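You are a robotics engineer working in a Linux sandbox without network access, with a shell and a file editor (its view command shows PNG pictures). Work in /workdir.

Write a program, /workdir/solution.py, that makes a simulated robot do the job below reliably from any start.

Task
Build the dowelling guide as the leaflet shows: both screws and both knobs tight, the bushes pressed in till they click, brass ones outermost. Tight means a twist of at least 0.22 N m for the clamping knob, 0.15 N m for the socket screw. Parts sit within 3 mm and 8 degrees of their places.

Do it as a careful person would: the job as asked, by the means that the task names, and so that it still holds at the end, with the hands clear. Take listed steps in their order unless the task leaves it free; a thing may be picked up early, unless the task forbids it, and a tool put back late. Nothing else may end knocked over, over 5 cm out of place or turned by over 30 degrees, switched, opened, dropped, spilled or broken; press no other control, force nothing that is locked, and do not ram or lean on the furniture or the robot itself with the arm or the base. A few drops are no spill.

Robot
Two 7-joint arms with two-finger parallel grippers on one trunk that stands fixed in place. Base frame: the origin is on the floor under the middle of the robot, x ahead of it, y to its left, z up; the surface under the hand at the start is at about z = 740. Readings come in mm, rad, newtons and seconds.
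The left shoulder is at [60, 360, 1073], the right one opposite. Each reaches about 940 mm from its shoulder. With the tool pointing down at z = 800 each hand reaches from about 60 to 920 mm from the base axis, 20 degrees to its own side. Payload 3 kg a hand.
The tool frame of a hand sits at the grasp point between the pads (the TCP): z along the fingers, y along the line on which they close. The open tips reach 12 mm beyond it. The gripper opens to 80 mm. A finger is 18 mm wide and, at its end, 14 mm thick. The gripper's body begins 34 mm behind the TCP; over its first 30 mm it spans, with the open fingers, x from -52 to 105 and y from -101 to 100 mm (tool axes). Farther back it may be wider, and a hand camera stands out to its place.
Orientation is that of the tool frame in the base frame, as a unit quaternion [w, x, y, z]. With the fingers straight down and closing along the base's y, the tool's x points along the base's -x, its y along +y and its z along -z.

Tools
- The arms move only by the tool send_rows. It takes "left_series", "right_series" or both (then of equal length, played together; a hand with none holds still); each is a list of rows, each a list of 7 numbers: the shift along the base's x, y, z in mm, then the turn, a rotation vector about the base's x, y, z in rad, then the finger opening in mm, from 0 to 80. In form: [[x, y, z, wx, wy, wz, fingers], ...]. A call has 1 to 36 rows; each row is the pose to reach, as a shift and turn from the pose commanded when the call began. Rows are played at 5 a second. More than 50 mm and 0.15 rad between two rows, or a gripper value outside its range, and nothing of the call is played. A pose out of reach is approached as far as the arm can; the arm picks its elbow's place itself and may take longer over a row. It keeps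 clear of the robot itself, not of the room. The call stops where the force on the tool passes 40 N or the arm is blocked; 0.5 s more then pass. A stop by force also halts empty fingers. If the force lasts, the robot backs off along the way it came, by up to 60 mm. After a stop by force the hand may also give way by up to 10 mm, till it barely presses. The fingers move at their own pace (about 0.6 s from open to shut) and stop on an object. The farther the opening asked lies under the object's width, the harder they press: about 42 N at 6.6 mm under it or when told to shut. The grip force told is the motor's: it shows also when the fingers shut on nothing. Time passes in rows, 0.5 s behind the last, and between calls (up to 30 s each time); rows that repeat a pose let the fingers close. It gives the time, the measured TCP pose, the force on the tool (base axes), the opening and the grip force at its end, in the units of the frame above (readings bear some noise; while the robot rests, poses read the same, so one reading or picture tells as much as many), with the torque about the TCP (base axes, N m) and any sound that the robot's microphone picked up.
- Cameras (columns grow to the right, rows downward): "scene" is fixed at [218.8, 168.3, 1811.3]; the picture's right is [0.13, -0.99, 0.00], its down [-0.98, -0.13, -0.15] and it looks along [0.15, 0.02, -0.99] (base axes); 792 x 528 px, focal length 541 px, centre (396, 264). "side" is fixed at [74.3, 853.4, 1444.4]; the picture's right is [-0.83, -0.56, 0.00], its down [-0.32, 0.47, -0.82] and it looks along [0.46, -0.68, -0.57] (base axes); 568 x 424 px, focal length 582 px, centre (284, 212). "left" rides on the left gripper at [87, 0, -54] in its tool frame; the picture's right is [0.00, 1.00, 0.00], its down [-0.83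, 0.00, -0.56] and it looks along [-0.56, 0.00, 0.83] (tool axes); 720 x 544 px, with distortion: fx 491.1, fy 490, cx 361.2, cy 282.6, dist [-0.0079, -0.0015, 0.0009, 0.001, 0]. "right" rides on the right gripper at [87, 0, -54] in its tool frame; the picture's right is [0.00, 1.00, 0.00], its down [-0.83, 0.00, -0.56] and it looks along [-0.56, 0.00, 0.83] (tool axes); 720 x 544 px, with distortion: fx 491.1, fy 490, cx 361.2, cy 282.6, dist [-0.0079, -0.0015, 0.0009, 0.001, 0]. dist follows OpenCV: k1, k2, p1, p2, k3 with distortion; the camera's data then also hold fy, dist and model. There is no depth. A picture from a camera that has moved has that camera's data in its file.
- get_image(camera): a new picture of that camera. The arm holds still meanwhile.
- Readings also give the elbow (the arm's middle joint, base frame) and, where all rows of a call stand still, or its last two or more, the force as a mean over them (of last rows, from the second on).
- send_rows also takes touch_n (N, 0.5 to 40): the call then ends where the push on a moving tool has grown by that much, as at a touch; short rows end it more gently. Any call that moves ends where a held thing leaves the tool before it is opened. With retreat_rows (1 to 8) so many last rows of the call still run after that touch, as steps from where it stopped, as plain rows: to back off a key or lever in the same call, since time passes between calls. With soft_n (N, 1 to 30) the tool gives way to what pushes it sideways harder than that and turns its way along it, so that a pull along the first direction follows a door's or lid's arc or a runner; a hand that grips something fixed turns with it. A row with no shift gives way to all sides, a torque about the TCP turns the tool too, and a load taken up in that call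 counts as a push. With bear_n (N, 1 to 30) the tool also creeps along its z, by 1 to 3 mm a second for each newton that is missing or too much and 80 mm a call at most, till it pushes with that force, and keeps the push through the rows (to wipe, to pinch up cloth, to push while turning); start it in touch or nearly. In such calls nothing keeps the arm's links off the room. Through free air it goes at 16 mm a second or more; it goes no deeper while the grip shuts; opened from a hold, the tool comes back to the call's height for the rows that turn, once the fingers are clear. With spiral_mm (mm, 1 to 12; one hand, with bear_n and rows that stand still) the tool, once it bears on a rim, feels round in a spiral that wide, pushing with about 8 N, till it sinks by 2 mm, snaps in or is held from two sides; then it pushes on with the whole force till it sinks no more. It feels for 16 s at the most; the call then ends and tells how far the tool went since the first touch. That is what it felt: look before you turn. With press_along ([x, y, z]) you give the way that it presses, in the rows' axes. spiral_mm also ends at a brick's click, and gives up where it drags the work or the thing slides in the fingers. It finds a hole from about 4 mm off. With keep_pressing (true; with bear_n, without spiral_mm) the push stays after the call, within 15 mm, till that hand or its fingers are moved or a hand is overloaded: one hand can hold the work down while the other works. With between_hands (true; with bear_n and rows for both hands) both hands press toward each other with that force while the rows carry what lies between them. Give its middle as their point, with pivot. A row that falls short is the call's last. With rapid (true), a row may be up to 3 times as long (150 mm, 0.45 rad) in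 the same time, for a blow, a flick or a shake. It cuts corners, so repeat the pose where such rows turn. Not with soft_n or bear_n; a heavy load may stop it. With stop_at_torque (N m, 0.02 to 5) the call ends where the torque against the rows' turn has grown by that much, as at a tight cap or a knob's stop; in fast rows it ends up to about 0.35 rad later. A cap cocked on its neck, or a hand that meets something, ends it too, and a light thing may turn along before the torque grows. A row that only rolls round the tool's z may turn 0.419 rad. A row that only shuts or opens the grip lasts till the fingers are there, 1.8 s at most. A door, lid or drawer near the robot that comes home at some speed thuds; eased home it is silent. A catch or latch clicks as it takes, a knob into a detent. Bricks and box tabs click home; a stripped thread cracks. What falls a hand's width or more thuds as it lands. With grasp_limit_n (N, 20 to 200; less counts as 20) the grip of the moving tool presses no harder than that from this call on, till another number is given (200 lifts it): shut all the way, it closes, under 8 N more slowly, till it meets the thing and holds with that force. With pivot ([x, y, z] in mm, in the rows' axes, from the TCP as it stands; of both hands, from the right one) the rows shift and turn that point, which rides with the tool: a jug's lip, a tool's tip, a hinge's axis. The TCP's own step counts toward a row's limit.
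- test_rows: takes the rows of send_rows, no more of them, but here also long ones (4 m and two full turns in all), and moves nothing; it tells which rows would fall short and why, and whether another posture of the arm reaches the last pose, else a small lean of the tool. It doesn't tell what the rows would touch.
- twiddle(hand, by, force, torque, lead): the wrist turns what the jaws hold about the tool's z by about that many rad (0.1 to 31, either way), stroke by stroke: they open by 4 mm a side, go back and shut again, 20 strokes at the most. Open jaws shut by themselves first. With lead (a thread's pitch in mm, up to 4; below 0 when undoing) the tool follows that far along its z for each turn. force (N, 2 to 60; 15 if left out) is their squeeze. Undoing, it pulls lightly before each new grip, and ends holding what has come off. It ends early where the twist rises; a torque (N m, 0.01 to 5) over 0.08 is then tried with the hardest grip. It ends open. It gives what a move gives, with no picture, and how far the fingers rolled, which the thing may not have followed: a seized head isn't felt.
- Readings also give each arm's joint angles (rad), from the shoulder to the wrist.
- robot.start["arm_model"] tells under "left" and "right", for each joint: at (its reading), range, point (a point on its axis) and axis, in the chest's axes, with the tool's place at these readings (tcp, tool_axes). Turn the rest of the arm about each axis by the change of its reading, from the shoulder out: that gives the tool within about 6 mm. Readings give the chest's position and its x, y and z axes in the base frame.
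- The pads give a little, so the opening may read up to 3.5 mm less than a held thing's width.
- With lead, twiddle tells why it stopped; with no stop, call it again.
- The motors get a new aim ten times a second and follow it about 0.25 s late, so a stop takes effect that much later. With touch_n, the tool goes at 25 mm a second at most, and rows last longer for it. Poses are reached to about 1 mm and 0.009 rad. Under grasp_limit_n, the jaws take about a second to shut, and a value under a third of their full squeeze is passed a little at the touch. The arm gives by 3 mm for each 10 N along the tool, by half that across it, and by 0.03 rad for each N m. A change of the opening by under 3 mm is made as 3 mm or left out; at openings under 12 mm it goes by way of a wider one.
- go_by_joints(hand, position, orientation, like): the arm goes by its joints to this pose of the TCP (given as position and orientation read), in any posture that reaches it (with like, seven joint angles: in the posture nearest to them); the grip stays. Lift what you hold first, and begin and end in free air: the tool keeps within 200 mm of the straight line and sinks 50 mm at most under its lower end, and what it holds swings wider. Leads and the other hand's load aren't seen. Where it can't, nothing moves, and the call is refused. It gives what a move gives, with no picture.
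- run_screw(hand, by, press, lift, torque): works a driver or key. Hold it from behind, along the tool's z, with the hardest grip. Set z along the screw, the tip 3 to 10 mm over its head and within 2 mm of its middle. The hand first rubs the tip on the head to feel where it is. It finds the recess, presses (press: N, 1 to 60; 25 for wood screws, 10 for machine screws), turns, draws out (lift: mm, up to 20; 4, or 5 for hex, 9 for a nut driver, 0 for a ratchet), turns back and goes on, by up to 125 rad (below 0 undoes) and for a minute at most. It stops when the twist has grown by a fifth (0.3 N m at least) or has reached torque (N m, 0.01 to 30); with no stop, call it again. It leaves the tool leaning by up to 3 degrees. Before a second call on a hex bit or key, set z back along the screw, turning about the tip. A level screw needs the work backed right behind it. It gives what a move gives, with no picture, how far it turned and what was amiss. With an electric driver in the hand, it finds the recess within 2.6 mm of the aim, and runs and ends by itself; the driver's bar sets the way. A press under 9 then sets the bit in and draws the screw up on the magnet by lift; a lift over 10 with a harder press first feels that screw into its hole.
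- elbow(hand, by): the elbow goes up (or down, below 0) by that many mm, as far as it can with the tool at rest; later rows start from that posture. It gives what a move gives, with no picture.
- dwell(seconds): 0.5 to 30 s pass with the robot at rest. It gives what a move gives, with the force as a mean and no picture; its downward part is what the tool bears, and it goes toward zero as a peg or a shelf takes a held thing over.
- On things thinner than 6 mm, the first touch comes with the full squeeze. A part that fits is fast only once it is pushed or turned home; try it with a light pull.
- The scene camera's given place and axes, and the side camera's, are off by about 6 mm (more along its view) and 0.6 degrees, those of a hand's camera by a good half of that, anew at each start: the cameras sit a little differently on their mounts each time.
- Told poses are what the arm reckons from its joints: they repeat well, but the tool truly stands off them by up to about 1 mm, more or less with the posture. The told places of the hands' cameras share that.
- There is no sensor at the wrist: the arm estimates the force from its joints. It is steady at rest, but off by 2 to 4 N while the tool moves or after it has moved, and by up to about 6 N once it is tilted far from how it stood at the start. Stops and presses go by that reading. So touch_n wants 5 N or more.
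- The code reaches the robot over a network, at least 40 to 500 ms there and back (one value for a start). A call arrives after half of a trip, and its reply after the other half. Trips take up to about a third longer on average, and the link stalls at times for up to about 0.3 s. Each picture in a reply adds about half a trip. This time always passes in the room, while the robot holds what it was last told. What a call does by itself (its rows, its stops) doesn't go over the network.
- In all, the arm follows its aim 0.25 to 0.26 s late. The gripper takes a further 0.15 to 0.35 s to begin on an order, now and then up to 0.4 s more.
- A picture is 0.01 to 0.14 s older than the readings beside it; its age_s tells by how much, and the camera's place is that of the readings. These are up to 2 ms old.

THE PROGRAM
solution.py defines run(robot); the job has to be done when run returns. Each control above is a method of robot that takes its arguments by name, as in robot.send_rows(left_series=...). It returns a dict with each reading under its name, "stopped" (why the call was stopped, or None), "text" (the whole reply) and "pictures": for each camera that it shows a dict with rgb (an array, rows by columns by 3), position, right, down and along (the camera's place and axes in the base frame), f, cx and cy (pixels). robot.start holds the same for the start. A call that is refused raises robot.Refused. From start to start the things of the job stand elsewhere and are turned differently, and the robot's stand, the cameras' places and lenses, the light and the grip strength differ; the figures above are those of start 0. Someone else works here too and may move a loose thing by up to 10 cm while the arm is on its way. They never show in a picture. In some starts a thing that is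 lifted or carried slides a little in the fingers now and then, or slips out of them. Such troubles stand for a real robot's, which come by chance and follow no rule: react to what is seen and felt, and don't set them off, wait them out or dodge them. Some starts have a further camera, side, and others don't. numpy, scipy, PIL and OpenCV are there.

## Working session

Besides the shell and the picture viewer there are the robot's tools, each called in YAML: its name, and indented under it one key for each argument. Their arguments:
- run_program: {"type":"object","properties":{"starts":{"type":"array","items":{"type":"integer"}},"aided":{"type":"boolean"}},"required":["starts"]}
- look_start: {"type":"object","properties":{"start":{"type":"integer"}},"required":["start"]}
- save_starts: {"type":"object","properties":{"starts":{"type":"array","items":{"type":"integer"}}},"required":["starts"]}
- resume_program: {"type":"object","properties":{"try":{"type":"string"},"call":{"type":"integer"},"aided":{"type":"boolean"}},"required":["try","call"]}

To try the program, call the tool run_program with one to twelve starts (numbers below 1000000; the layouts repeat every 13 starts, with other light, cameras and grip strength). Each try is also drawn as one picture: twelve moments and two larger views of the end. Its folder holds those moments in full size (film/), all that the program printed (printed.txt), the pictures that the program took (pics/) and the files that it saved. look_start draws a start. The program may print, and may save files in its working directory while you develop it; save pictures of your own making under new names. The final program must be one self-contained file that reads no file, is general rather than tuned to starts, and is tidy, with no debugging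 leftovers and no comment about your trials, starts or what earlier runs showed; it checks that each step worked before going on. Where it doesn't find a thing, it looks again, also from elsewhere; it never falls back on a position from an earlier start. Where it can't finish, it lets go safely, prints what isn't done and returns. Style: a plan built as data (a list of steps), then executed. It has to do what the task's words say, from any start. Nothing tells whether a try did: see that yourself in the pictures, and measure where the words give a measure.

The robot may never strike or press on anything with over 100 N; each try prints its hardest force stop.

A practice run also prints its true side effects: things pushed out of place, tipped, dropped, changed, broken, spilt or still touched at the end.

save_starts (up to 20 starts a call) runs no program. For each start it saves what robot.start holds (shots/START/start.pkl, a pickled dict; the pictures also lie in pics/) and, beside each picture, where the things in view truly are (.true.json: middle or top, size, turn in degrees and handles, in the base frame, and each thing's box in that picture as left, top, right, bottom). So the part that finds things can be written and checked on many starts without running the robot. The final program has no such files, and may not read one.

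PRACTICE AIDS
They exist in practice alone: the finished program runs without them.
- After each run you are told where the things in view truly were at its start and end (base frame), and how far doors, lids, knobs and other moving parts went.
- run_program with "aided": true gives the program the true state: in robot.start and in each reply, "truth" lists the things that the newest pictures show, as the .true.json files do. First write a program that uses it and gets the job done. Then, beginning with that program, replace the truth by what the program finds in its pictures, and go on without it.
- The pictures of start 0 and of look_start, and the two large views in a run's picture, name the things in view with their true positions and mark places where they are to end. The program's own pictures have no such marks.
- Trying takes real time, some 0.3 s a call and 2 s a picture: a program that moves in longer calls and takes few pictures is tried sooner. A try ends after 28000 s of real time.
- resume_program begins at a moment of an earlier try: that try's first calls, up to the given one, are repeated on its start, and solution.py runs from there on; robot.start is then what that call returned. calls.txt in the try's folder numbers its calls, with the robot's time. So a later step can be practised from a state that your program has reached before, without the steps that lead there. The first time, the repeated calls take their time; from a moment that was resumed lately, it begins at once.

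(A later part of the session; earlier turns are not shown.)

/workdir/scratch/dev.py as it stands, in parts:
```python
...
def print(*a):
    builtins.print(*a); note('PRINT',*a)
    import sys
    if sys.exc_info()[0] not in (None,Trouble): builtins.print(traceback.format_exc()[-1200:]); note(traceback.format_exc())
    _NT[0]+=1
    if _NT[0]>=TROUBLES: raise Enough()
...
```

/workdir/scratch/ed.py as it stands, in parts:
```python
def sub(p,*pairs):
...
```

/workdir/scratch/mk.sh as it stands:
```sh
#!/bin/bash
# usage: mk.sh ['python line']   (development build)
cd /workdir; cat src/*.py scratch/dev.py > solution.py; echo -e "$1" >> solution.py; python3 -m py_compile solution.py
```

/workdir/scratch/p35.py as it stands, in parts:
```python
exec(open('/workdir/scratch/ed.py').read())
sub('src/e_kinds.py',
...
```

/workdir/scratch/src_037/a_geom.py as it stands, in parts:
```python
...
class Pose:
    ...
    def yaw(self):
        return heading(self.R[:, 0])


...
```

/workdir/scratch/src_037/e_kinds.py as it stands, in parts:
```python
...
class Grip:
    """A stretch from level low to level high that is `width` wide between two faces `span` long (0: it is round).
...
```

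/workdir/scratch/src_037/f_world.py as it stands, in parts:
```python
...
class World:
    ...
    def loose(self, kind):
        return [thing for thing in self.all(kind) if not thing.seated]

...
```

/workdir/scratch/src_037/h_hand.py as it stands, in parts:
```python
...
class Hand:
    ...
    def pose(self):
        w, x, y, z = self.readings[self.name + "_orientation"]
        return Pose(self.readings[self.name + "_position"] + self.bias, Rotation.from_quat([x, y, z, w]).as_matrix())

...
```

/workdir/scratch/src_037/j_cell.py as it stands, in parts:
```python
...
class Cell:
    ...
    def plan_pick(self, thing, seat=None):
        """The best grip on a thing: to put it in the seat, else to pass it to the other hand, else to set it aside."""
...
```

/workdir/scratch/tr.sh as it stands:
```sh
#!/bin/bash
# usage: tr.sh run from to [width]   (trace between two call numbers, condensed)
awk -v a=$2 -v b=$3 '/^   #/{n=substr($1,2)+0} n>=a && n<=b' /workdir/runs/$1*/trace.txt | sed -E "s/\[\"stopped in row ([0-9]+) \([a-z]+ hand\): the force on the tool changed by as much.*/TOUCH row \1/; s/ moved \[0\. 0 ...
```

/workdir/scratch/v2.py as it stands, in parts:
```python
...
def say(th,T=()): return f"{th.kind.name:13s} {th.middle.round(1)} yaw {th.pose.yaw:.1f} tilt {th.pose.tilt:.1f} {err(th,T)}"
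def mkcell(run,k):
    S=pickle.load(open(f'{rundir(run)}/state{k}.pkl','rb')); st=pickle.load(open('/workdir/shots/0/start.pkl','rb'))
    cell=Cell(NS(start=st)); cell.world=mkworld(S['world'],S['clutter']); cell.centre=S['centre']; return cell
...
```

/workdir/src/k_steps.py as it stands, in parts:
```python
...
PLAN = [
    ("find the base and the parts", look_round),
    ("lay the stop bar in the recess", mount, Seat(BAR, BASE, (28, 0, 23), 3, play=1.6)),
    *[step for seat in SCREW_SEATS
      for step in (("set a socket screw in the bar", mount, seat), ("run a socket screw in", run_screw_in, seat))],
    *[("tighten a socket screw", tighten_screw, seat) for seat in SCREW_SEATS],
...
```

View /workdir/scratch/o.png

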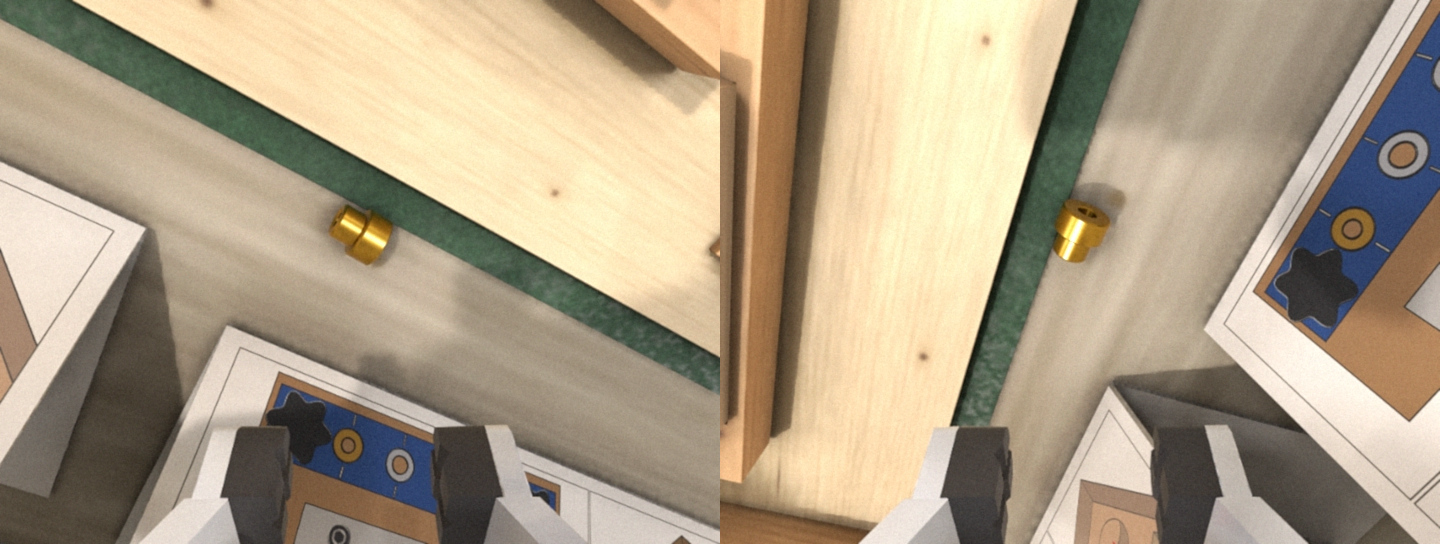

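```bash
cd /workdir && cat src/e_kinds.py
```

```text
# ---------------------------------------------------------------- the things of the job

TABLE = 740.0


@dataclass(frozen=True)
class Paint:
    """A colour as View.tints tells it."""
    red: float
    yellow: float
    spread: float
    darkest: float = -9.0
    brightest: float = 9.0

    def match(self, tints):
        off = np.hypot(tints[..., 0] - self.red, 0.6 * (tints[..., 1] - self.yellow)) / self.spread
        within = np.minimum(tints[..., 2] - self.darkest, self.brightest - tints[..., 2])
        return np.exp(-0.5 * off ** 2) * np.clip(0.5 + within / 0.5, 0, 1)


@dataclass(frozen=True)
class Spot:
    """What gives a thing away from above: a patch of its colour at a height over the ground, maybe only as a bump."""
    width: float
    length: float
    height: float = 10
    bump: bool = False


@dataclass(frozen=True)
class Grip:
    """A stretch from level low to level high that is `width` wide between two faces `span` long (0: it is round).
    The jaws may close from any of the sides (degrees about the thing's axis), or along the axis if there are
    none, and at any of the slides along the thing's length."""
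    width: float
    low: float
    high: float
    sides: Sequence = range(0, 360, 15)
    span: float = 0.0
    slides: Sequence = (0,)

    @property
    def thin(self):
        """Too thin for the pads to set it square."""
        return self.high - self.low < 4


@dataclass(frozen=True, eq=False)
class Kind:
    """A shape stands on its origin, its long side along y. `clarity` is the share of its edges that pictures
    usually show. It looks the same after `period` degrees (0: it is round) and, if it `flips`, upside down.
    On level ground it rests at one of the tilts; it may lean on other things at any tilt up to `steepest`."""
    name: str
    shape: Shape
    clarity: float
    paint: Paint
    spots: list
    count: int = 1
    period: float = 180
    flips: bool = False
    tilts: tuple = (0,)
    steepest: float = 0
    grips: tuple = ()

    @property
    def small(self):
        return self.shape.radius < 40

    @property
    def landmark(self):
        """The point by which it is found."""
        return 101 * Z if self is KEY else self.shape.middle

    def likenesses(self):
        """The turns that leave it looking the same."""
        ends = [Pose()] + [Pose(2 * self.shape.middle, turn(Y, 180))] * self.flips
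        return [Pose(R=turn(Z, spin)) @ end for end in ends for spin in np.arange(0, 360, self.period or 15)]


PLY, BIRCH, WOOD = Paint(0, 0, 0.035), Paint(0, 0, 0.08, -0.9), Paint(0.115, 0.105, 0.045)
METAL, TIN = Paint(-0.085, -0.21, 0.06, -0.9), Paint(-0.075, -0.19, 0.07, -0.9)
CHARCOAL, BLACK = Paint(-0.07, -0.19, 0.08, -1.9, -0.55), Paint(-0.01, -0.07, 0.14, brightest=-0.85)
BLUE, RED, YELLOW = Paint(-0.82, -0.81, 0.3), Paint(0.7, 0.18, 0.2), Paint(0.16, 0.7, 0.17)
CHROME, ANY_COLOUR = Paint(-0.09, -0.22, 0.07, -1.2), Paint(0, 0, 9)


def bush(name, bore, paint):
    shape = Shape(1.5, Prism(circle(7), 0, 10, [circle(bore)], 0.8), Prism(circle(9.9), 10, 19.8, [circle(bore)], 0.8))
    return Kind(name, shape, 0.76, paint, [Spot(20, 20, 16)], count=2, period=0, tilts=(0, 180), steepest=180,
                grips=(Grip(19.8, 10.5, 19.3), Grip(14, 0.5, 9.5)))


BOARD = Kind("work board",
             Shape(8, Prism(oblong(370, 500), 0, 3), Prism(oblong(330, 490), 3, 12)),
             0.8, PLY, [Spot(330, 490)])
BASE = Kind("base",
            Shape(3, Prism(oblong(92, 216), 0, 23, [circle(4.2, 28, y) for y in (-46, 46)]),
                  Prism(oblong(92, 216), 23, 26, [oblong(23, 141, 28)]),
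                  *(Prism(circle(4, -20, y), 26, 72, rounding=1) for y in (-86, 86))),
            0.72, WOOD, [Spot(92, 216, 24)], period=360)
STAND = Kind("stand",
             Shape(3, Prism(oblong(48, 168), 0, 22,
                            [circle(4.4, 0, -68.5), circle(4.4, 0, -23.5), circle(3.7, 0, 65)])),
             0.75, WOOD, [Spot(48, 168, 24)], period=360)
REST = Kind("washer rest",
            Shape(3, Prism(oblong(32, 100), 0, 4), Prism(oblong(12, 100), 4, 14)),
            0.65, WOOD, [Spot(32, 100)])
PLATE = Kind("guide plate",
             Shape(3, Prism(oblong(40, 208), 0, 10,
                            [circle(7.1, 0, y) for y in (-54, -18, 18, 54)] + [circle(4.3, 0, y) for y in (-86, 86)])),
             0.85, BLUE, [Spot(40, 208)], steepest=75,
             grips=(Grip(40, 0, 10, (0, 180), 20, (0, -36, 36)),))
BAR = Kind("stop bar",
           Shape(3, Prism(oblong(22, 140), 0, 18, [circle(4.4, 0, y) for y in (-46, 46)], 0.4)),
           0.7, METAL, [Spot(22, 140, 16)], flips=True, tilts=(0, 90), steepest=90,
           grips=(Grip(22, 0, 18, (0, 180), 20, range(-60, 61, 15)), Grip(18, 0, 18, (), 20, range(-60, 61, 15))))
KEY = Kind("hex key",
           Shape(2, Prism(circle(3.2, lobes=0.25), 0, 90), Prism(rounded(16, 56, 5.2), 90, 112, rounding=5.2)),
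           0.73, RED, [Spot(16, 56, 90), Spot(16, 56)], tilts=(87, 0, 180), steepest=180,
           grips=(Grip(16, 95, 107, (0, 180), 20), Grip(6.4, 55, 85), Grip(22, 90, 112, (), 8, (-17, 17))))
KNOB = Kind("knob",
            Shape(2, Prism(circle(9.1), 0, 13, [circle(4)], 0.5), Prism(circle(17.7, lobes=2.95), 13, 26, (), 1.5)),
            0.78, CHARCOAL, [Spot(36, 36, 24)], count=2, period=60, tilts=(0, 180), steepest=180,
            grips=(Grip(37.6, 14, 25, range(30, 360, 60), 18), Grip(18.2, 0.5, 12.5)))
SCREW = Kind("socket screw",
             Shape(1.5, Prism(circle(4), 0, 24, (), 2.1), Prism(circle(6.5), 24, 32, [circle(3.2)], 0.5)),
             0.7, BLACK, [Spot(10, 32, 6)], count=2, period=0, tilts=(84,), steepest=180,
             grips=(Grip(13, 24.5, 31.5), Grip(8, 1, 23), Grip(32, 0, 32, (), 7)))
WASHER = Kind("washer",
              Shape(1.5, Prism(circle(12), 0, 2, [circle(4.4)], 0.3)),
              0.82, TIN, [Spot(24, 24, 3)], count=2, period=0, flips=True, steepest=90,
              grips=(Grip(24, 0, 2),))
SPACER = Kind("spacer",
              Shape(2, Prism(oblong(30, 30), 0, 22, [circle(4.4)], 0.3)),
              0.86, BIRCH, [Spot(33, 33, 22, bump=True)], count=2, period=90, flips=True, steepest=90,
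              grips=(Grip(30, 0, 22, (0, 90, 180, 270), 30),))
BRASS, STEEL = bush("brass bush", 4, YELLOW), bush("steel bush", 5, CHROME)
KINDS = (BOARD, BASE, STAND, REST, PLATE, BAR, KEY, KNOB, BRASS, WASHER, STEEL, SCREW, SPACER)


@dataclass(eq=False)
class Thing:
    kind: Kind
    pose: Pose
    seated: bool = False

    @property
    def shape(self):
        return self.kind.shape

    @property
    def middle(self):
        return self.pose(self.shape.middle)
```

```bash
cd /workdir && python3 - <<'EOF'
exec(open('/workdir/scratch/ed.py').read())
sub('src/e_kinds.py',("grips=(Grip(19.8, 10.5, 19.3), Grip(14, 0.5, 9.5)))","grips=(Grip(19.8, 10.5, 19.3), Grip(14, 0.5, 9.5), Grip(19.8, 0, 19.8, (), 12)))"))
EOF
cat > scratch/y3.py <<'EOF'
exec(open('/workdir/scratch/v2.py').read())
def _mv(m): return f"cost {m.cost:5.1f} {m.hand.name:5s} lean {180-m.tool.tilt:.0f} yaw {m.hand.yaw(m.tool):.0f} held{m.held.p.round(1)} psi {180-m.held.tilt:.0f} close{m.held.R[:,1].round(1)} w {m.width} o {m.opening}" if m.tool else 'NONE'
for run in sys.argv[1:]:
    cell=mkcell(run,18); w=cell.world
    for seat in (PLAN[18][2],PLAN[19][2]):
        for th in w.loose(seat.kind):
            if 5<th.pose.tilt<175:
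                t=time.time(); print(run,say(th),_mv(cell.plan_pick(th,seat)),f'{time.time()-t:.1f}')
EOF
timeout 550 python3 scratch/y3.py 037_start11{0,1,2,4,5,6,7} 033_start{86,87,89,90,91,93,94} 032_start{78,79,80,82,83,84,85}
```

```text
037_start114 brass bush    [680.9  62.9 749.1] yaw 103.1 tilt 89.3  cost  85.1 left  lean 8 yaw -4 held[-1.   7.4  9.9] psi 90 close[0. 0. 1.] w 19.8 o 31.8 11.9
037_start115 brass bush    [262.2 326.3 750.5] yaw 93.9 tilt 75.2  cost  86.1 right lean 11 yaw 90 held[ 0.   6.2 15.7] psi 83 close[1. 0. 0.] w 19.8 o 35.8 7.4
033_start89 brass bush    [262.4 327.2 749.8] yaw 90.5 tilt 74.5  cost  86.8 right lean 11 yaw 90 held[ 0.   7.2 15.8] psi 83 close[1. 0. 0.] w 19.8 o 35.8 18.6
```

```bash
cd /workdir && cp -r src scratch/src_038 && scratch/mk.sh 'LIMIT=7000; TROUBLES=9'
```

```text
(no output)
```

run_program:
  starts: [118,119,120,121,126,127,128,129]
  aided: true

```text
start 118: the program ran to its end; ended at 1529 s after 841 calls; force stops 3, the hardest at 46 N; side effects: none; picture: runs/038_start118/film.png
truly, at the start (base frame, mm): dowelling guide base middle [539.0, 47.0, 788.0], turned -79.0 degrees; aluminium stop bar middle [670.0, 105.0, 752.0], turned -92.0 degrees; blue guide plate middle [432.0, 65.0, 757.0], turned -90.0 degrees; spacer block middle [329.0, 210.0, 763.0], turned 40.0 degrees; wide washer middle [542.0, 250.0, 767.0], turned -90.0 degrees; spacer block middle [319.0, -165.0, 761.0], turned 107.0 degrees; wide washer middle [598.0, 250.0, 767.0], turned -90.0 degrees; clamping knob middle [474.0, 245.0, 765.0], turned -98.0 degrees; socket screw middle [296.0, -80.0, 746.0], turned -61.0 degrees; clamping knob middle [366.0, 40.0, 765.0], turned -173.0 degrees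; socket screw middle [522.0, -92.0, 757.0], turned -108.0 degrees; brass bush middle [448.0, -149.0, 762.0], turned -112.0 degrees; steel bush middle [313.0, 298.0, 753.0], turned -65.0 degrees; steel bush middle [283.0, 143.0, 750.0], turned 68.0 degrees; brass bush middle [647.0, -38.0, 762.0], turned -90.0 degrees; t-handle hex key middle [632.0, -125.0, 810.0], turned -90.0 degrees
truly, at the end (base frame, mm): dowelling guide base middle [541.0, 46.0, 788.0], turned -80.0 degrees; aluminium stop bar middle [569.0, 51.0, 784.0], turned -80.0 degrees; blue guide plate middle [521.0, 43.0, 805.0], turned -80.0 degrees; spacer block middle [506.0, 127.0, 789.0], turned 10.0 degrees; wide washer middle [506.0, 128.0, 811.0], turned 175.0 degrees; spacer block middle [536.0, -42.0, 789.0], turned 10.0 degrees; wide washer middle [536.0, -42.0, 811.0], turned -168.0 degrees; clamping knob middle [506.0, 127.0, 825.0], turned 159.0 degrees; socket screw middle [561.0, 96.0, 785.0], turned -90.0 degrees; clamping knob middle [536.0, -42.0, 825.0], turned 152.0 degrees; socket screw middle [577.0, 6.0, 785.0], turned -131.0 degrees; brass bush middle [512.0, 96.0, 810.0], turned -55.0 degrees; steel bush middle [518.0, 61.0, 810.0], turned -101.0 degrees; steel bush middle [524.0, 25.0, 810.0], turned 122.0 degrees; brass bush middle [530.0, -10.0, 810.0], turned -78.0 degrees; cork rubbing block middle [422.0, 473.0, 758.0], turned -82.0 degrees
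The dowelling guide is built.
last step 23 calls 841 sim 1529.3 real 2493 cpu 116

start 119: the program ran to its end; ended at 1427 s after 828 calls; force stops 3, the hardest at 45 N; side effects: none; picture: runs/038_start119/film.png
truly, at the start (base frame, mm): dowelling guide base middle [581.0, -85.0, 788.0], turned -90.0 degrees; aluminium stop bar middle [675.0, -85.0, 761.0], turned -90.0 degrees; blue guide plate middle [482.0, -85.0, 757.0], turned -90.0 degrees; spacer block middle [717.0, 129.0, 758.0], turned -151.0 degrees; wide washer middle [592.0, 100.0, 767.0], turned -90.0 degrees; spacer block middle [359.0, -296.0, 754.0], turned 177.0 degrees; wide washer middle [648.0, 100.0, 767.0], turned -90.0 degrees; clamping knob middle [471.0, 154.0, 765.0], turned -150.0 degrees; socket screw middle [489.0, -217.0, 757.0], turned -173.0 degrees; clamping knob middle [340.0, -142.0, 759.0], turned -93.0 degrees; socket screw middle [567.0, 62.0, 757.0], turned 61.0 degrees; brass bush middle [496.0, 82.0, 762.0], turned 37.0 degrees; steel bush middle [425.0, 87.0, 762.0], turned -16.0 degrees; steel bush middle [435.0, -195.0, 762.0], turned 89.0 degrees; brass bush middle [603.0, 50.0, 762.0], turned -112.0 degrees; t-handle hex key middle [682.0, -275.0, 810.0], turned -90.0 degrees
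truly, at the end (base frame, mm): dowelling guide base middle [582.0, -86.0, 788.0], turned -93.0 degrees; aluminium stop bar middle [610.0, -88.0, 784.0], turned -93.0 degrees; blue guide plate middle [562.0, -86.0, 805.0], turned -92.0 degrees; spacer block middle [566.0, 0.0, 789.0], turned -92.0 degrees; wide washer middle [566.0, 0.0, 811.0], turned 137.0 degrees; spacer block middle [558.0, -171.0, 789.0], turned -93.0 degrees; wide washer middle [558.0, -171.0, 811.0], turned -178.0 degrees; clamping knob middle [566.0, 0.0, 825.0], turned 144.0 degrees; socket screw middle [612.0, -42.0, 785.0], turned -97.0 degrees; clamping knob middle [558.0, -171.0, 825.0], turned -92.0 degrees; socket screw middle [608.0, -134.0, 785.0], turned -102.0 degrees; brass bush middle [564.0, -32.0, 810.0], turned 20.0 degrees; steel bush middle [563.0, -68.0, 810.0], turned 5.0 degrees; steel bush middle [561.0, -104.0, 810.0], turned 140.0 degrees; brass bush middle [560.0, -140.0, 810.0], turned -146.0 degrees; caddy middle [542.0, -451.0, 755.0], turned -90.0 degrees
The dowelling guide is built.
last step 23 calls 828 sim 1427.4 real 2370 cpu 156

start 120: the program ran to its end; ended at 1977 s after 970 calls; force stops 2, the hardest at 44 N; side effects: none; picture: runs/038_start120/film.png
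truly, at the start (base frame, mm): dowelling guide base middle [481.0, 115.0, 788.0], turned -90.0 degrees; aluminium stop bar middle [575.0, 115.0, 761.0], turned -90.0 degrees; blue guide plate middle [382.0, 115.0, 757.0], turned -90.0 degrees; spacer block middle [269.0, 324.0, 761.0], turned 65.0 degrees; wide washer middle [492.0, 300.0, 767.0], turned -90.0 degrees; spacer block middle [310.0, -50.0, 763.0], turned -85.0 degrees; wide washer middle [548.0, 300.0, 767.0], turned -90.0 degrees; clamping knob middle [365.0, 260.0, 765.0], turned 94.0 degrees; socket screw middle [643.0, 145.0, 745.0], turned 52.0 degrees; clamping knob middle [646.0, -1.0, 755.0], turned -103.0 degrees; socket screw middle [262.0, 143.0, 748.0], turned -54.0 degrees; brass bush middle [581.0, 230.0, 762.0], turned -57.0 degrees; steel bush middle [265.0, -58.0, 753.0], turned 127.0 degrees; steel bush middle [239.0, 11.0, 750.0], turned 15.0 degrees; brass bush middle [263.0, 184.0, 753.0], turned -29.0 degrees; t-handle hex key middle [582.0, -75.0, 810.0], turned -90.0 degrees
truly, at the end (base frame, mm): dowelling guide base middle [479.0, 118.0, 788.0], turned -91.0 degrees; aluminium stop bar middle [507.0, 118.0, 784.0], turned -91.0 degrees; blue guide plate middle [459.0, 119.0, 805.0], turned -91.0 degrees; spacer block middle [461.0, 204.0, 789.0], turned -1.0 degrees; wide washer middle [461.0, 205.0, 811.0], turned -135.0 degrees; spacer block middle [458.0, 33.0, 789.0], turned -1.0 degrees; wide washer middle [459.0, 33.0, 811.0], turned -177.0 degrees; clamping knob middle [460.0, 205.0, 825.0], turned 84.0 degrees; socket screw middle [507.0, 72.0, 785.0], turned 153.0 degrees; clamping knob middle [458.0, 33.0, 825.0], turned 30.0 degrees; socket screw middle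 [508.0, 164.0, 785.0], turned -37.0 degrees; brass bush middle [459.0, 65.0, 810.0], turned -114.0 degrees; steel bush middle [460.0, 137.0, 810.0], turned 143.0 degrees; steel bush middle [459.0, 101.0, 810.0], turned 20.0 degrees; brass bush middle [460.0, 173.0, 810.0], turned -61.0 degrees; pale filler stick middle [366.0, 457.0, 765.0], turned 90.0 degrees
The dowelling guide is built.
last step 23 calls 970 sim 1976.7 real 2885 cpu 228

start 121: the program ran to its end; ended at 1757 s after 983 calls; force stops 4, the hardest at 64 N; side effects: none; picture: runs/038_start121/film.png
truly, at the start (base frame, mm): dowelling guide base middle [531.0, -85.0, 788.0], turned -90.0 degrees; aluminium stop bar middle [641.0, -48.0, 761.0], turned 54.0 degrees; blue guide plate middle [432.0, -85.0, 757.0], turned -90.0 degrees; spacer block middle [341.0, 48.0, 763.0], turned 158.0 degrees; wide washer middle [542.0, 100.0, 767.0], turned -90.0 degrees; spacer block middle [359.0, -190.0, 763.0], turned -10.0 degrees; wide washer middle [598.0, 100.0, 767.0], turned -90.0 degrees; clamping knob middle [405.0, 146.0, 765.0], turned 76.0 degrees; socket screw middle [672.0, -143.0, 748.0], turned -99.0 degrees; clamping knob middle [342.0, -247.0, 765.0], turned -117.0 degrees; socket screw middle [542.0, -231.0, 757.0], turned -30.0 degrees; brass bush middle [604.0, 51.0, 762.0], turned -111.0 degrees; steel bush middle [290.0, -77.0, 750.0], turned -14.0 degrees; steel bush middle [334.0, -147.0, 762.0], turned -95.0 degrees; brass bush middle [665.0, -208.0, 753.0], turned -107.0 degrees; t-handle hex key middle [632.0, -275.0, 810.0], turned -90.0 degrees
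truly, at the end (base frame, mm): dowelling guide base middle [544.0, -98.0, 788.0], turned -103.0 degrees; aluminium stop bar middle [572.0, -104.0, 784.0], turned 78.0 degrees; blue guide plate middle [525.0, -94.0, 805.0], turned -103.0 degrees; spacer block middle [544.0, -10.0, 789.0], turned 167.0 degrees; wide washer middle [543.0, -10.0, 811.0], turned -19.0 degrees; spacer block middle [506.0, -178.0, 789.0], turned -12.0 degrees; wide washer middle [506.0, -178.0, 811.0], turned -175.0 degrees; clamping knob middle [544.0, -10.0, 825.0], turned 72.0 degrees; socket screw middle [562.0, -149.0, 785.0], turned 23.0 degrees; clamping knob middle [506.0, -178.0, 825.0], turned -117.0 degrees; socket screw middle [582.0, -59.0, 785.0], turned -48.0 degrees; brass bush middle [537.0, -41.0, 810.0], turned -124.0 degrees; steel bush middle [529.0, -76.0, 810.0], turned -3.0 degrees; steel bush middle [521.0, -111.0, 810.0], turned -51.0 degrees; brass bush middle [513.0, -146.0, 810.0], turned -48.0 degrees; caddy middle [492.0, -451.0, 755.0], turned -90.0 degrees
tighten a knob: the knob is not to be seen in its place
The dowelling guide is built.
last step 23 calls 983 sim 1756.8 real 2861 cpu 212

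start 126: the program ran to its end; ended at 1411 s after 884 calls; force stops 4, the hardest at 51 N; side effects: none; picture: runs/038_start126/film.png
truly, at the start (base frame, mm): dowelling guide base middle [581.0, -35.0, 788.0], turned -90.0 degrees; aluminium stop bar middle [675.0, -35.0, 761.0], turned -90.0 degrees; blue guide plate middle [482.0, -35.0, 757.0], turned -90.0 degrees; spacer block middle [418.0, 78.0, 763.0], turned 122.0 degrees; wide washer middle [592.0, 150.0, 767.0], turned -90.0 degrees; spacer block middle [409.0, -234.0, 763.0], turned -174.0 degrees; wide washer middle [648.0, 150.0, 767.0], turned -90.0 degrees; clamping knob middle [519.0, 116.0, 765.0], turned -163.0 degrees; socket screw middle [594.0, -271.0, 757.0], turned -124.0 degrees; clamping knob middle [411.0, -8.0, 765.0], turned -41.0 degrees; socket screw middle [481.0, -243.0, 757.0], turned 33.0 degrees; brass bush middle [697.0, 63.0, 762.0], turned -21.0 degrees; steel bush middle [647.0, 101.0, 762.0], turned 150.0 degrees; steel bush middle [436.0, -169.0, 762.0], turned -126.0 degrees; brass bush middle [763.0, -90.0, 750.0], turned 158.0 degrees; t-handle hex key middle [682.0, -225.0, 810.0], turned -90.0 degrees
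truly, at the end (base frame, mm): dowelling guide base middle [587.0, -32.0, 788.0], turned -92.0 degrees; aluminium stop bar middle [615.0, -33.0, 784.0], turned -92.0 degrees; blue guide plate middle [566.0, -31.0, 805.0], turned -92.0 degrees; spacer block middle [569.0, 55.0, 789.0], turned 89.0 degrees; wide washer middle [569.0, 55.0, 811.0], turned 109.0 degrees; spacer block middle [565.0, -117.0, 789.0], turned 178.0 degrees; wide washer middle [565.0, -117.0, 811.0], turned -163.0 degrees; clamping knob middle [569.0, 55.0, 825.0], turned 147.0 degrees; socket screw middle [616.0, 13.0, 785.0], turned -66.0 degrees; clamping knob middle [564.0, -117.0, 825.0], turned -89.0 degrees; socket screw middle [613.0, -79.0, 785.0], turned -164.0 degrees; brass bush middle [568.0, 23.0, 810.0], turned -67.0 degrees; steel bush middle [567.0, -13.0, 810.0], turned -174.0 degrees; steel bush middle [566.0, -49.0, 810.0], turned -144.0 degrees; brass bush middle [565.0, -85.0, 810.0], turned -68.0 degrees; cork rubbing block middle [472.0, 373.0, 758.0], turned -82.0 degrees
put a spacer on its stud: the spacer is no longer where it was
put the guide plate on the studs: the guide plate slipped out of the left hand
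The dowelling guide is built.
last step 23 calls 884 sim 1410.8 real 2298 cpu 93

start 127: the program ran to its end; ended at 1998 s after 1106 calls; force stops 4, the hardest at 45 N; side effects: none; picture: runs/038_start127/film.png
truly, at the start (base frame, mm): 
truly, at the end (base frame, mm): dowelling guide base middle [539.0, 17.0, 788.0], turned -92.0 degrees; aluminium stop bar middle [567.0, 15.0, 784.0], turned -92.0 degrees; blue guide plate middle [519.0, 17.0, 805.0], turned -92.0 degrees; spacer block middle [522.0, 103.0, 789.0], turned -3.0 degrees; wide washer middle [522.0, 103.0, 811.0], turned 173.0 degrees; spacer block middle [515.0, -69.0, 789.0], turned -2.0 degrees; wide washer middle [515.0, -68.0, 811.0], turned -165.0 degrees; clamping knob middle [522.0, 103.0, 825.0], turned 66.0 degrees; socket screw middle [565.0, -31.0, 785.0], turned -83.0 degrees; clamping knob middle [516.0, -69.0, 825.0], turned -40.0 degrees; socket screw middle [569.0, 61.0, 785.0], turned 122.0 degrees; brass bush middle [521.0, 71.0, 810.0], turned 110.0 degrees; steel bush middle [519.0, 35.0, 810.0], turned 124.0 degrees; steel bush middle [518.0, -1.0, 810.0], turned -87.0 degrees; brass bush middle [516.0, -37.0, 810.0], turned -113.0 degrees; cork rubbing block middle [422.0, 423.0, 758.0], turned -82.0 degrees
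put a spacer on its stud: the spacer slipped out of the left hand
press a brass bush in: the brass bush slipped out of the right hand
The dowelling guide is built.
last step 23 calls 1106 sim 1998.3 real 2955 cpu 277

start 128: the program ran to its end; ended at 1602 s after 902 calls; force stops 3, the hardest at 47 N; side effects: none; picture: runs/038_start128/film.png
truly, at the start (base frame, mm): dowelling guide base middle [481.0, 65.0, 788.0], turned -90.0 degrees; aluminium stop bar middle [590.0, 47.0, 761.0], turned 70.0 degrees; blue guide plate middle [382.0, 65.0, 757.0], turned -90.0 degrees; spacer block middle [252.0, 50.0, 754.0], turned -141.0 degrees; wide washer middle [492.0, 250.0, 767.0], turned -90.0 degrees; spacer block middle [261.0, -65.0, 758.0], turned -62.0 degrees; wide washer middle [548.0, 250.0, 767.0], turned -90.0 degrees; clamping knob middle [346.0, 297.0, 765.0], turned 134.0 degrees; socket screw middle [565.0, -55.0, 757.0], turned -51.0 degrees; clamping knob middle [305.0, -157.0, 765.0], turned -31.0 degrees; socket screw middle [250.0, -125.0, 747.0], turned 148.0 degrees; brass bush middle [569.0, 207.0, 762.0], turned 21.0 degrees; steel bush middle [513.0, 202.0, 762.0], turned 28.0 degrees; steel bush middle [383.0, -115.0, 762.0], turned -98.0 degrees; brass bush middle [262.0, 327.0, 749.0], turned 7.0 degrees; t-handle hex key middle [582.0, -125.0, 810.0], turned -90.0 degrees
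truly, at the end (base frame, mm): dowelling guide base middle [482.0, 64.0, 788.0], turned -91.0 degrees; aluminium stop bar middle [510.0, 64.0, 784.0], turned 89.0 degrees; blue guide plate middle [462.0, 65.0, 805.0], turned -91.0 degrees; spacer block middle [464.0, 151.0, 789.0], turned -1.0 degrees; wide washer middle [464.0, 150.0, 811.0], turned 156.0 degrees; spacer block middle [460.0, -21.0, 789.0], turned -91.0 degrees; wide washer middle [460.0, -22.0, 811.0], turned 151.0 degrees; clamping knob middle [464.0, 151.0, 825.0], turned 133.0 degrees; socket screw middle [511.0, 110.0, 785.0], turned 84.0 degrees; clamping knob middle [460.0, -21.0, 825.0], turned -31.0 degrees; socket screw middle [509.0, 18.0, 785.0], turned -96.0 degrees; brass bush middle [461.0, 11.0, 810.0], turned -41.0 degrees; steel bush middle [462.0, 83.0, 810.0], turned 87.0 degrees; steel bush middle [462.0, 47.0, 810.0], turned -116.0 degrees; brass bush middle [463.0, 119.0, 810.0], turned -159.0 degrees; cork rubbing block middle [372.0, 473.0, 758.0], turned -82.0 degrees
The dowelling guide is built.
last step 23 calls 902 sim 1601.6 real 2583 cpu 206

start 129: the program ran to its end; ended at 1531 s after 839 calls; force stops 4, the hardest at 45 N; side effects: none; picture: runs/038_start129/film.png
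truly, at the start (base frame, mm): dowelling guide base middle [581.0, -85.0, 788.0], turned -90.0 degrees; aluminium stop bar middle [675.0, -85.0, 761.0], turned -90.0 degrees; blue guide plate middle [482.0, -85.0, 757.0], turned -90.0 degrees; spacer block middle [384.0, 49.0, 763.0], turned 113.0 degrees; wide washer middle [592.0, 100.0, 767.0], turned -90.0 degrees; spacer block middle [408.0, -279.0, 763.0], turned -110.0 degrees; wide washer middle [648.0, 100.0, 767.0], turned -90.0 degrees; clamping knob middle [475.0, 157.0, 765.0], turned -124.0 degrees; socket screw middle [370.0, -161.0, 753.0], turned 165.0 degrees; clamping knob middle [492.0, -303.0, 765.0], turned -86.0 degrees; socket screw middle [436.0, -141.0, 757.0], turned -131.0 degrees; brass bush middle [392.0, -88.0, 762.0], turned 0.0 degrees; steel bush middle [674.0, -183.0, 762.0], turned -124.0 degrees; steel bush middle [356.0, -281.0, 753.0], turned -103.0 degrees; brass bush middle [430.0, 30.0, 762.0], turned -21.0 degrees; t-handle hex key middle [682.0, -275.0, 810.0], turned -90.0 degrees
truly, at the end (base frame, mm): dowelling guide base middle [584.0, -84.0, 788.0], turned -92.0 degrees; aluminium stop bar middle [612.0, -85.0, 784.0], turned -92.0 degrees; blue guide plate middle [565.0, -84.0, 805.0], turned -92.0 degrees; spacer block middle [567.0, 2.0, 789.0], turned 178.0 degrees; wide washer middle [567.0, 2.0, 811.0], turned 170.0 degrees; spacer block middle [562.0, -169.0, 789.0], turned -92.0 degrees; wide washer middle [562.0, -169.0, 811.0], turned -154.0 degrees; clamping knob middle [567.0, 2.0, 825.0], turned -157.0 degrees; socket screw middle [614.0, -39.0, 785.0], turned 24.0 degrees; clamping knob middle [562.0, -170.0, 825.0], turned -90.0 degrees;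 socket screw middle [611.0, -131.0, 785.0], turned -147.0 degrees; brass bush middle [563.0, -138.0, 810.0], turned 23.0 degrees; steel bush middle [564.0, -102.0, 810.0], turned 171.0 degrees; steel bush middle [565.0, -66.0, 810.0], turned 34.0 degrees; brass bush middle [566.0, -30.0, 810.0], turned -23.0 degrees; caddy middle [542.0, -451.0, 755.0], turned -90.0 degrees
press a steel bush in: the steel bush slipped out of the right hand
press a steel bush in: the steel bush slipped out of the right hand
The dowelling guide is built.
last step 23 calls 839 sim 1530.7 real 2418 cpu 107
```

```bash
cd /workdir && grep -n -E "PRINT|limit at" runs/038_start121/trace.txt | cut -c1-330; n=$(grep -n "PRINT tighten a knob" runs/038_start121/trace.txt | head -1| cut -d: -f1); sed -n "$((n-32)),$((n))p" runs/038_start121/trace.txt | cut -c1-150; grep -E "^refit (True|False) base" runs/038_start121/trace.txt | tail -22 | cut -c1-110 | awk 'NR%3==0'
```

```text
1008:PRINT tighten a knob: the knob is not to be seen in its place
1157:   #875 1592.5 send r 12  p[521.4, -107.8, 832.4] F[-0.3, -0.3, 2.0] T0.22 w1.1 ['heard: snap', 'stopped in row 6 (right hand): the force on the tool passed its limit at 64 N (the readings are from after the stop); the commanded pose is now the measured one']
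1183:   #899 1633.6 send l 1  p[291.4, -77.4, 762.9] F[-0.3, -1.3, 3.9] T0.01 w12.5 ['stopped in row 1 (left hand): the force on the tool passed its limit at 40 N (the readings are from after the stop); the commanded pose is now the measured one']
1229:   #934 1686.6 send r 12  p[527.7, -80.2, 832.2] F[-1.5, -2.0, 3.8] T-0.03 w9.8 ['heard: snap', 'stopped in row 10 (right hand): the force on the tool passed its limit at 45 N (the readings are from after the stop); the commanded pose is now the measured one']
1282:   #977 1749.2 send r 12  p[538.2, -43.4, 832.7] F[-2.6, 0.2, 5.4] T-0.06 w8.6 ['heard: snap', 'stopped in row 11 (right hand): the force on the tool passed its limit at 44 N (the readings are from after the stop); the commanded pose is now the measured one']
1291:PRINT The dowelling guide is built.
   #742 1415.1 send r 3  p[503.4, -170.6, 837.3] F[-15.0, -6.1, 20.0] T0.05 w40.8 
   #743 1416.3 send r 3  p[504.8, -169.7, 837.2] F[-11.3, -3.9, 14.4] T0.02 w40.8 
   #744 1417.5 send r 3  p[504.9, -169.2, 837.2] F[-10.2, -4.8, 15.6] T0.03 w40.8 
   #745 1418.7 send r 3  p[504.8, -168.3, 837.1] F[-11.9, 0.5, 20.4] T0.11 w40.8 
   #746 1419.8 send r 3  p[504.9, -168.0, 837.2] F[-9.3, 3.6, 15.1] T0.23 w40.8 
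   #747 1421.0 send r 3  p[505.3, -167.2, 837.0] F[-9.6, 2.8, 15.0] T0.16 w40.8 
   #748 1422.2 send r 3  p[505.7, -166.6, 836.9] F[-6.2, 2.2, 12.9] T-0.08 w40.8 
   #749 1423.4 send r 3  p[506.1, -166.2, 836.8] F[-4.3, 4.6, 13.9] T0.08 w40.8 
   #750 1424.6 send r 3  p[505.8, -167.3, 837.0] F[-0.6, 5.8, -2.5] T0.06 w40.8 
   #751 1426.2 send r 1  p[505.8, -167.3, 837.0] F[-1.4, 0.8, -2.4] T0.06 w49.8 
   #752 1429.3 send r 13  p[506.0, -173.4, 837.4] F[0.3, 0.1, 0.1] T-0.08 w49.8 
   #753 1431.3 send r 1  p[505.9, -173.1, 837.5] F[0.2, 0.4, 0.1] T-0.03 w38.1 
   #754 1432.5 send r 3  p[506.0, -173.1, 837.4] F[-4.7, -1.9, 15.0] T-0.07 w38.1 
   #755 1433.7 send r 3  p[505.6, -172.2, 837.2] F[-5.8, -2.8, 16.6] T-0.08 w38.1 
   #756 1434.9 send r 3  p[505.6, -171.5, 837.1] F[-4.4, 2.5, 14.4] T-0.12 w38.1 
   #757 1436.1 send r 3  p[505.5, -170.8, 837.2] F[-3.7, 4.3, 14.6] T0.07 w37.9 
   #758 1437.2 send r 3  p[505.8, -169.8, 837.2] F[-5.4, 5.0, 13.9] T-0.14 w37.9 
   #759 1438.4 send r 3  p[506.4, -169.3, 837.1] F[-4.3, 7.2, 11.3] T0.03 w37.9 
   #760 1439.6 send r 3  p[506.6, -168.7, 837.1] F[-1.9, 10.3, 11.6] T0.06 w37.9 
   #761 1440.8 send r 3  p[507.2, -168.1, 836.8] F[-0.4, 9.1, 11.9] T0.07 w37.9 
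   #762 1441.9 send r 3  p[507.7, -168.1, 836.8] F[2.1, 11.5, 9.4] T0.13 w37.8 
   #763 1443.1 send r 3  p[508.3, -168.7, 836.9] F[2.0, 10.8, 10.2] T-0.01 w37.1 
   #764 1444.3 send r 3  p[509.2, -170.4, 836.5] F[7.4, 4.7, 9.9] T0.22 w36.6 
   #765 1445.5 send r 3  p[509.5, -171.0, 836.3] F[8.4, 4.2, 9.7] T0.25 w36.6 
   #766 1446.7 send r 3  p[509.7, -171.2, 836.1] F[8.2, 4.0, 9.2] T0.45 w36.6 
   #767 1447.8 send r 3  p[508.3, -173.1, 836.1] F[3.4, -3.2, 10.8] T0.71 w36.6 
   #768 1449.0 send r 3  p[506.6, -173.2, 836.3] F[4.0, 2.0, -0.5] T-0.09 w36.6 
   #769 1450.2 send r 1  p[505.9, -173.9, 837.5] F[0.7, 1.2, -0.4] T0.15 w49.8 
   #770 1451.8 send r 5  p[506.2, -173.5, 882.1] F[0.2, -1.1, 0.0] T0.05 w49.8 
   #771 pic 162 right thread_left
refit False base [529.  -85.6 788. ] yaw -2.0 tilt 0.0 err[-14.   12.4  -0. ] yaw -102.0 tilt 0 moved [0. 0. 0.] [0.31, 0.36] cpu 0.2
thread_left RAISED [0.31, 0.36]
PRINT tighten a knob: the knob is not to be seen in its place
refit True base [529.  -85.6 788. ] yaw -2.0 tilt 0.0 err[-1.   0.4 -0. ] yaw -92.0 tilt 0 moved [-0.4 -0.2  0
refit True base [543.6 -97.9 788. ] yaw -12.5 tilt 0.0 err[-0.4  1.1 -0. ] yaw -102.0 tilt 0 moved [ 0.5 -0.7 
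refit True base [542.6 -98.2 788. ] yaw -12.6 tilt 0.0 err[-1.4  0.8 -0. ] yaw -102.0 tilt 0 moved [-0.2 -0.2 
refit True base [543.4 -98.  788. ] yaw -12.4 tilt 0.0 err[-0.6  1.  -0. ] yaw -102.0 tilt 0 moved [ 0.2  0.2 
refit True base [542.6 -98.  788. ] yaw -12.6 tilt 0.0 err[-1.4 -0.  -0. ] yaw -102.0 tilt 0 moved [-1.  -0.1 
refit True base [542.8 -98.1 788. ] yaw -12.7 tilt 0.0 err[-1.2 -0.1 -0. ] yaw -102.0 tilt 0 moved [-0.3  0.  
refit True base [543.8 -98.3 788. ] yaw -12.6 tilt 0.0 err[-0.2 -0.3 -0. ] yaw -102.0 tilt 0 moved [ 0.2 -0.1 
```

```bash
cd /workdir && for r in runs/03[1-8]_start*; do [ -f $r/trace.txt ] && awk '/^STEP/{n=$2} n>=18 && n<=21' $r/trace.txt | grep -E " send [lr] (12|6|4)  p" | grep -E "limit at|heard" | sed -E "s/.* send [lr] ([0-9]+) .* w([0-9.]+) /rows\1 w\2 /; s/'stopped in row ([0-9]+) .*limit at ([0-9]+) N.*/row\1 \2N/" | tr -d "[]'," | tr '\n' ';' | sed "s/heard: //g; s|^|${r:5} |" && echo; done | grep -v "^$" | cut -c1-200; scratch/tr.sh 038_start121 868 878
```

```text
031_start66 rows12 w0.3 snap row11 44N;rows12 w1.6 snap row11 44N;rows12 w0.0 row10 44N;rows12 w9.9 snap row10 45N;
031_start68 rows12 w5.7 snap row11 45N;rows12 w10.0 snap row10 46N;rows12 w0.0 row9 44N;rows12 w0.3 row9 46N;
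031_start71 rows12 w10.1 snap row9 44N;rows12 w10.1 snap row11 43N;rows12 w0.3 row10 43N;
032_start78 rows12 w9.9 snap row10 44N;rows12 w9.9 snap row9 44N;rows12 w0.0 snap row10 45N;
032_start79 rows12 w0.0 snap row10 44N;rows12 w4.5 snap row10 45N;rows12 w0.0 snap row10 46N;rows12 w10.1 snap row10 45N;
032_start80 rows12 w0.7 snap row11 43N;
032_start82 rows12 w9.6 snap row10 44N;rows12 w0.6 snap row10 44N;rows12 w0.0 snap row10 46N;rows12 w1.3 snap row10 41N;
032_start83 rows12 w0.0 snap row10 45N;rows12 w9.0 snap row6 52N;rows12 w0.0 snap row10 55N;rows12 w5.7 snap row9 44N;rows12 w0.0 row9 44N;rows6 w0.0 row5 46N;rows4 w0.6 row4 53N;
032_start84 rows12 w10.1 snap row10 44N;rows12 w0.6 snap row10 45N;rows12 w0.0 snap row11 46N;
032_start85 rows12 w9.9 snap row10 45N;rows12 w0.0 snap row10 45N;
033_start86 rows12 w0.3 snap row10 44N;rows12 w9.4 snap row10 44N;rows12 w0.0 snap row10 42N;rows12 w9.9 snap row11 45N;
033_start87 rows12 w0.8 snap row11 44N;rows12 w0.0 snap row10 43N;rows12 w4.0 snap row11 45N;rows12 w0.8 snap row11 44N;
033_start89 rows12 w9.1 snap row10 43N;rows12 w0.4 snap row11 45N;rows12 w0.0 snap row9 45N;
033_start90 rows12 w0.3 snap row10 43N;rows12 w0.0 snap row10 42N;rows12 w0.3 snap row10 43N;rows12 w9.8 snap row11 46N;
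033_start91 rows12 w0.0 snap row9 43N;rows12 w0.0 snap row10 42N;
033_start93 rows12 w9.9 snap row11 45N;rows12 w0.0 snap row10 43N;rows12 w9.9 snap row10 44N;
033_start94 rows12 w0.3 snap row10 43N;rows12 w0.0 snap row9 46N;rows12 w0.0 snap row9 42N;rows12 w9.9 snap row10 44N;
037_start110 rows12 w0.0 snap row11 46N;rows12 w10.1 snap row11 46N;rows12 w0.0 snap row10 44N;
037_start111 rows12 w10.1 snap row10 43N;rows12 w10.1 snap row10 44N;
037_start112 rows12 w5.8 snap row10 44N;rows12 w0.2 snap row11 43N;rows12 w0.0 snap row11 45N;rows12 w1.0 snap row12 44N;
037_start114 rows12 w10.1 snap row10 45N;rows12 w1.1 snap row10 46N;rows12 w9.9 snap row10 43N;rows12 w8.9 snap row10 46N;
037_start115 rows12 w0.0 snap row10 43N;rows12 w0.0 snap row10 45N;
037_start116 rows12 w0.3 snap row11 45N;rows12 w1.7 snap row11 44N;rows12 w0.3 snap row10 44N;rows12 w9.2 snap row11 44N;
037_start117 rows12 w0.2 snap row10 44N;rows12 w9.9 snap row11 45N;rows12 w10.1 snap row9 46N;rows12 w9.3 snap row10 46N;
038_start118 rows12 w9.6 snap row11 44N;rows12 w10.0 snap row11 46N;rows12 w10.0 snap row10 44N;
038_start119 rows12 w0.1 snap row10 43N;rows12 w7.0 snap row10 45N;rows12 w0.3 snap row10 44N;
038_start120 rows12 w0.0 snap row9 44N;
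038_start121 rows12 w1.1 snap row6 64N;rows12 w9.8 snap row10 45N;rows12 w8.6 snap row11 44N;
038_start126 rows12 w0.5 snap row11 44N;rows12 w9.2 snap row11 51N;rows12 w9.9 snap row11 45N;rows12 w0.5 snap row10 45N;
038_start127 rows12 w9.9 snap row10 45N;rows12 w7.0 snap row10 44N;rows12 w0.5 snap row10 45N;rows12 w10.1 snap row10 43N;
038_start128 rows12 w2.3 snap row11 47N;rows12 w8.6 snap row10 45N;rows12 w2.3 snap row10 47N;
038_start129 rows12 w10.0 snap row10 45N;rows12 w0.4 snap row11 44N;rows12 w0.0 snap row11 45N;rows12 w10.0 snap row11 44N;
   #868 pic 191 left confirm
refit True base [543.6 -98.1 788. ] yaw -12.4 tilt 0.0 err[-0.4  0.9 -0. ] yaw -102.0 tilt 0 moved [ 0.2 -0.1 -0. ] [0.96]
refit True guide plate [523.9 -93.7 805. ] yaw 167.4 tilt 0.0 err[-0.1  0.3 -0. ] yaw -103.0 tilt 0 moved [-0.   0.1 -0. ] [1.05]
refit True steel bush [ 520.  -111.7  809.9] yaw 32.3 tilt 0.0 err[ 0.  -0.7 -1.1] yaw -52.0 tilt 0 moved [ 0.1 -0.4  0. ] [0.88]
   #870 1584.8 l 16  p[440.4, 470.5, 1040.4] F[-0.1, -2.6, 1.6] T-0.07 w31.8 
   #872 1588.3 r 14  p[520.2, -109.2, 844.3] F[0.2, -1.6, 1.5] T-0.03 w0.0 
   #873 1589.8 r 5 t7 p[520.3, -108.5, 833.6] F[-0.4, -0.6, -0.8] T0.08 w0.0 TOUCH row 5
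   #874 1590.8 r 2 t7 p[520.2, -108.5, 833.5] F[0.3, -0.5, 0.9] T0.04 w0.0 TOUCH row 2
   #875 1592.5 r 12  p[521.4, -107.8, 832.4] F[-0.3, -0.3, 2.0] T0.22 w1.1 ['heard: snap', 'stopped in row 6 (right hand): the force on the tool passed its limit at 64 N (the readings are from after t
   #876 1593.7 r 3  p[520.2, -109.5, 839.9] F[-0.3, 0.3, -0.8] T0.02 w0.0 
   #877 1594.9 r 1  p[520.2, -109.5, 839.9] F[-0.2, 0.3, -0.7] T0.02 w40.0 
   #878 1596.5 r 5  p[520.4, -109.8, 884.8] F[-0.8, -1.5, -0.1] T-0.16 w40.0 
```

```bash
cd /workdir && cat src/*.py > solution.py && cp solution.py scratch/clean.py && python3 scratch/lint.py; python3 -m py_compile solution.py && head -40 solution.py && grep -n -i -E "truth|open\(|pickle|debug|trial|start [0-9]" solution.py
```

```text
unused arg meeting _barred
undefined set()
2201 lines; Counter()
"""Builds the dowelling guide in the order of its leaflet.

The things are known by their shapes and colours, and found by fitting the shapes to the hand cameras' pictures.
Grips and ways are planned against a height map of the table. PLAN, at the end, lists the steps. Each step checks
its result; after a trouble the robot frees its hands, looks round afresh and tries the step again.
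Lengths are in mm, and angles in degrees unless they are rotation vectors.
"""
from collections.abc import Sequence
from dataclasses import dataclass, replace
from functools import cache
from itertools import islice, product

import cv2
import numpy as np
from scipy import ndimage
from scipy.spatial.transform import Rotation

X, Y, Z = np.eye(3)


class Trouble(Exception):
    """A step did not go as planned."""


class OutOfReach(Trouble):
    """The arm cannot make a planned move. Nothing has been upset."""


# ---------------------------------------------------------------- geometry

def unit(v):
    v = np.asarray(v, float)
    return v / np.maximum(np.linalg.norm(v, axis=-1, keepdims=True), 1e-9)


def rot(vector):
    return cv2.Rodrigues(np.asarray(vector, float))[0]


def rotvec(matrix):
1744:        for trial in range(12):
1751:            elif move.cost > AWKWARD and (trial < 5 or not move.tool) and (plan := self.plan_drag(thing)):
```

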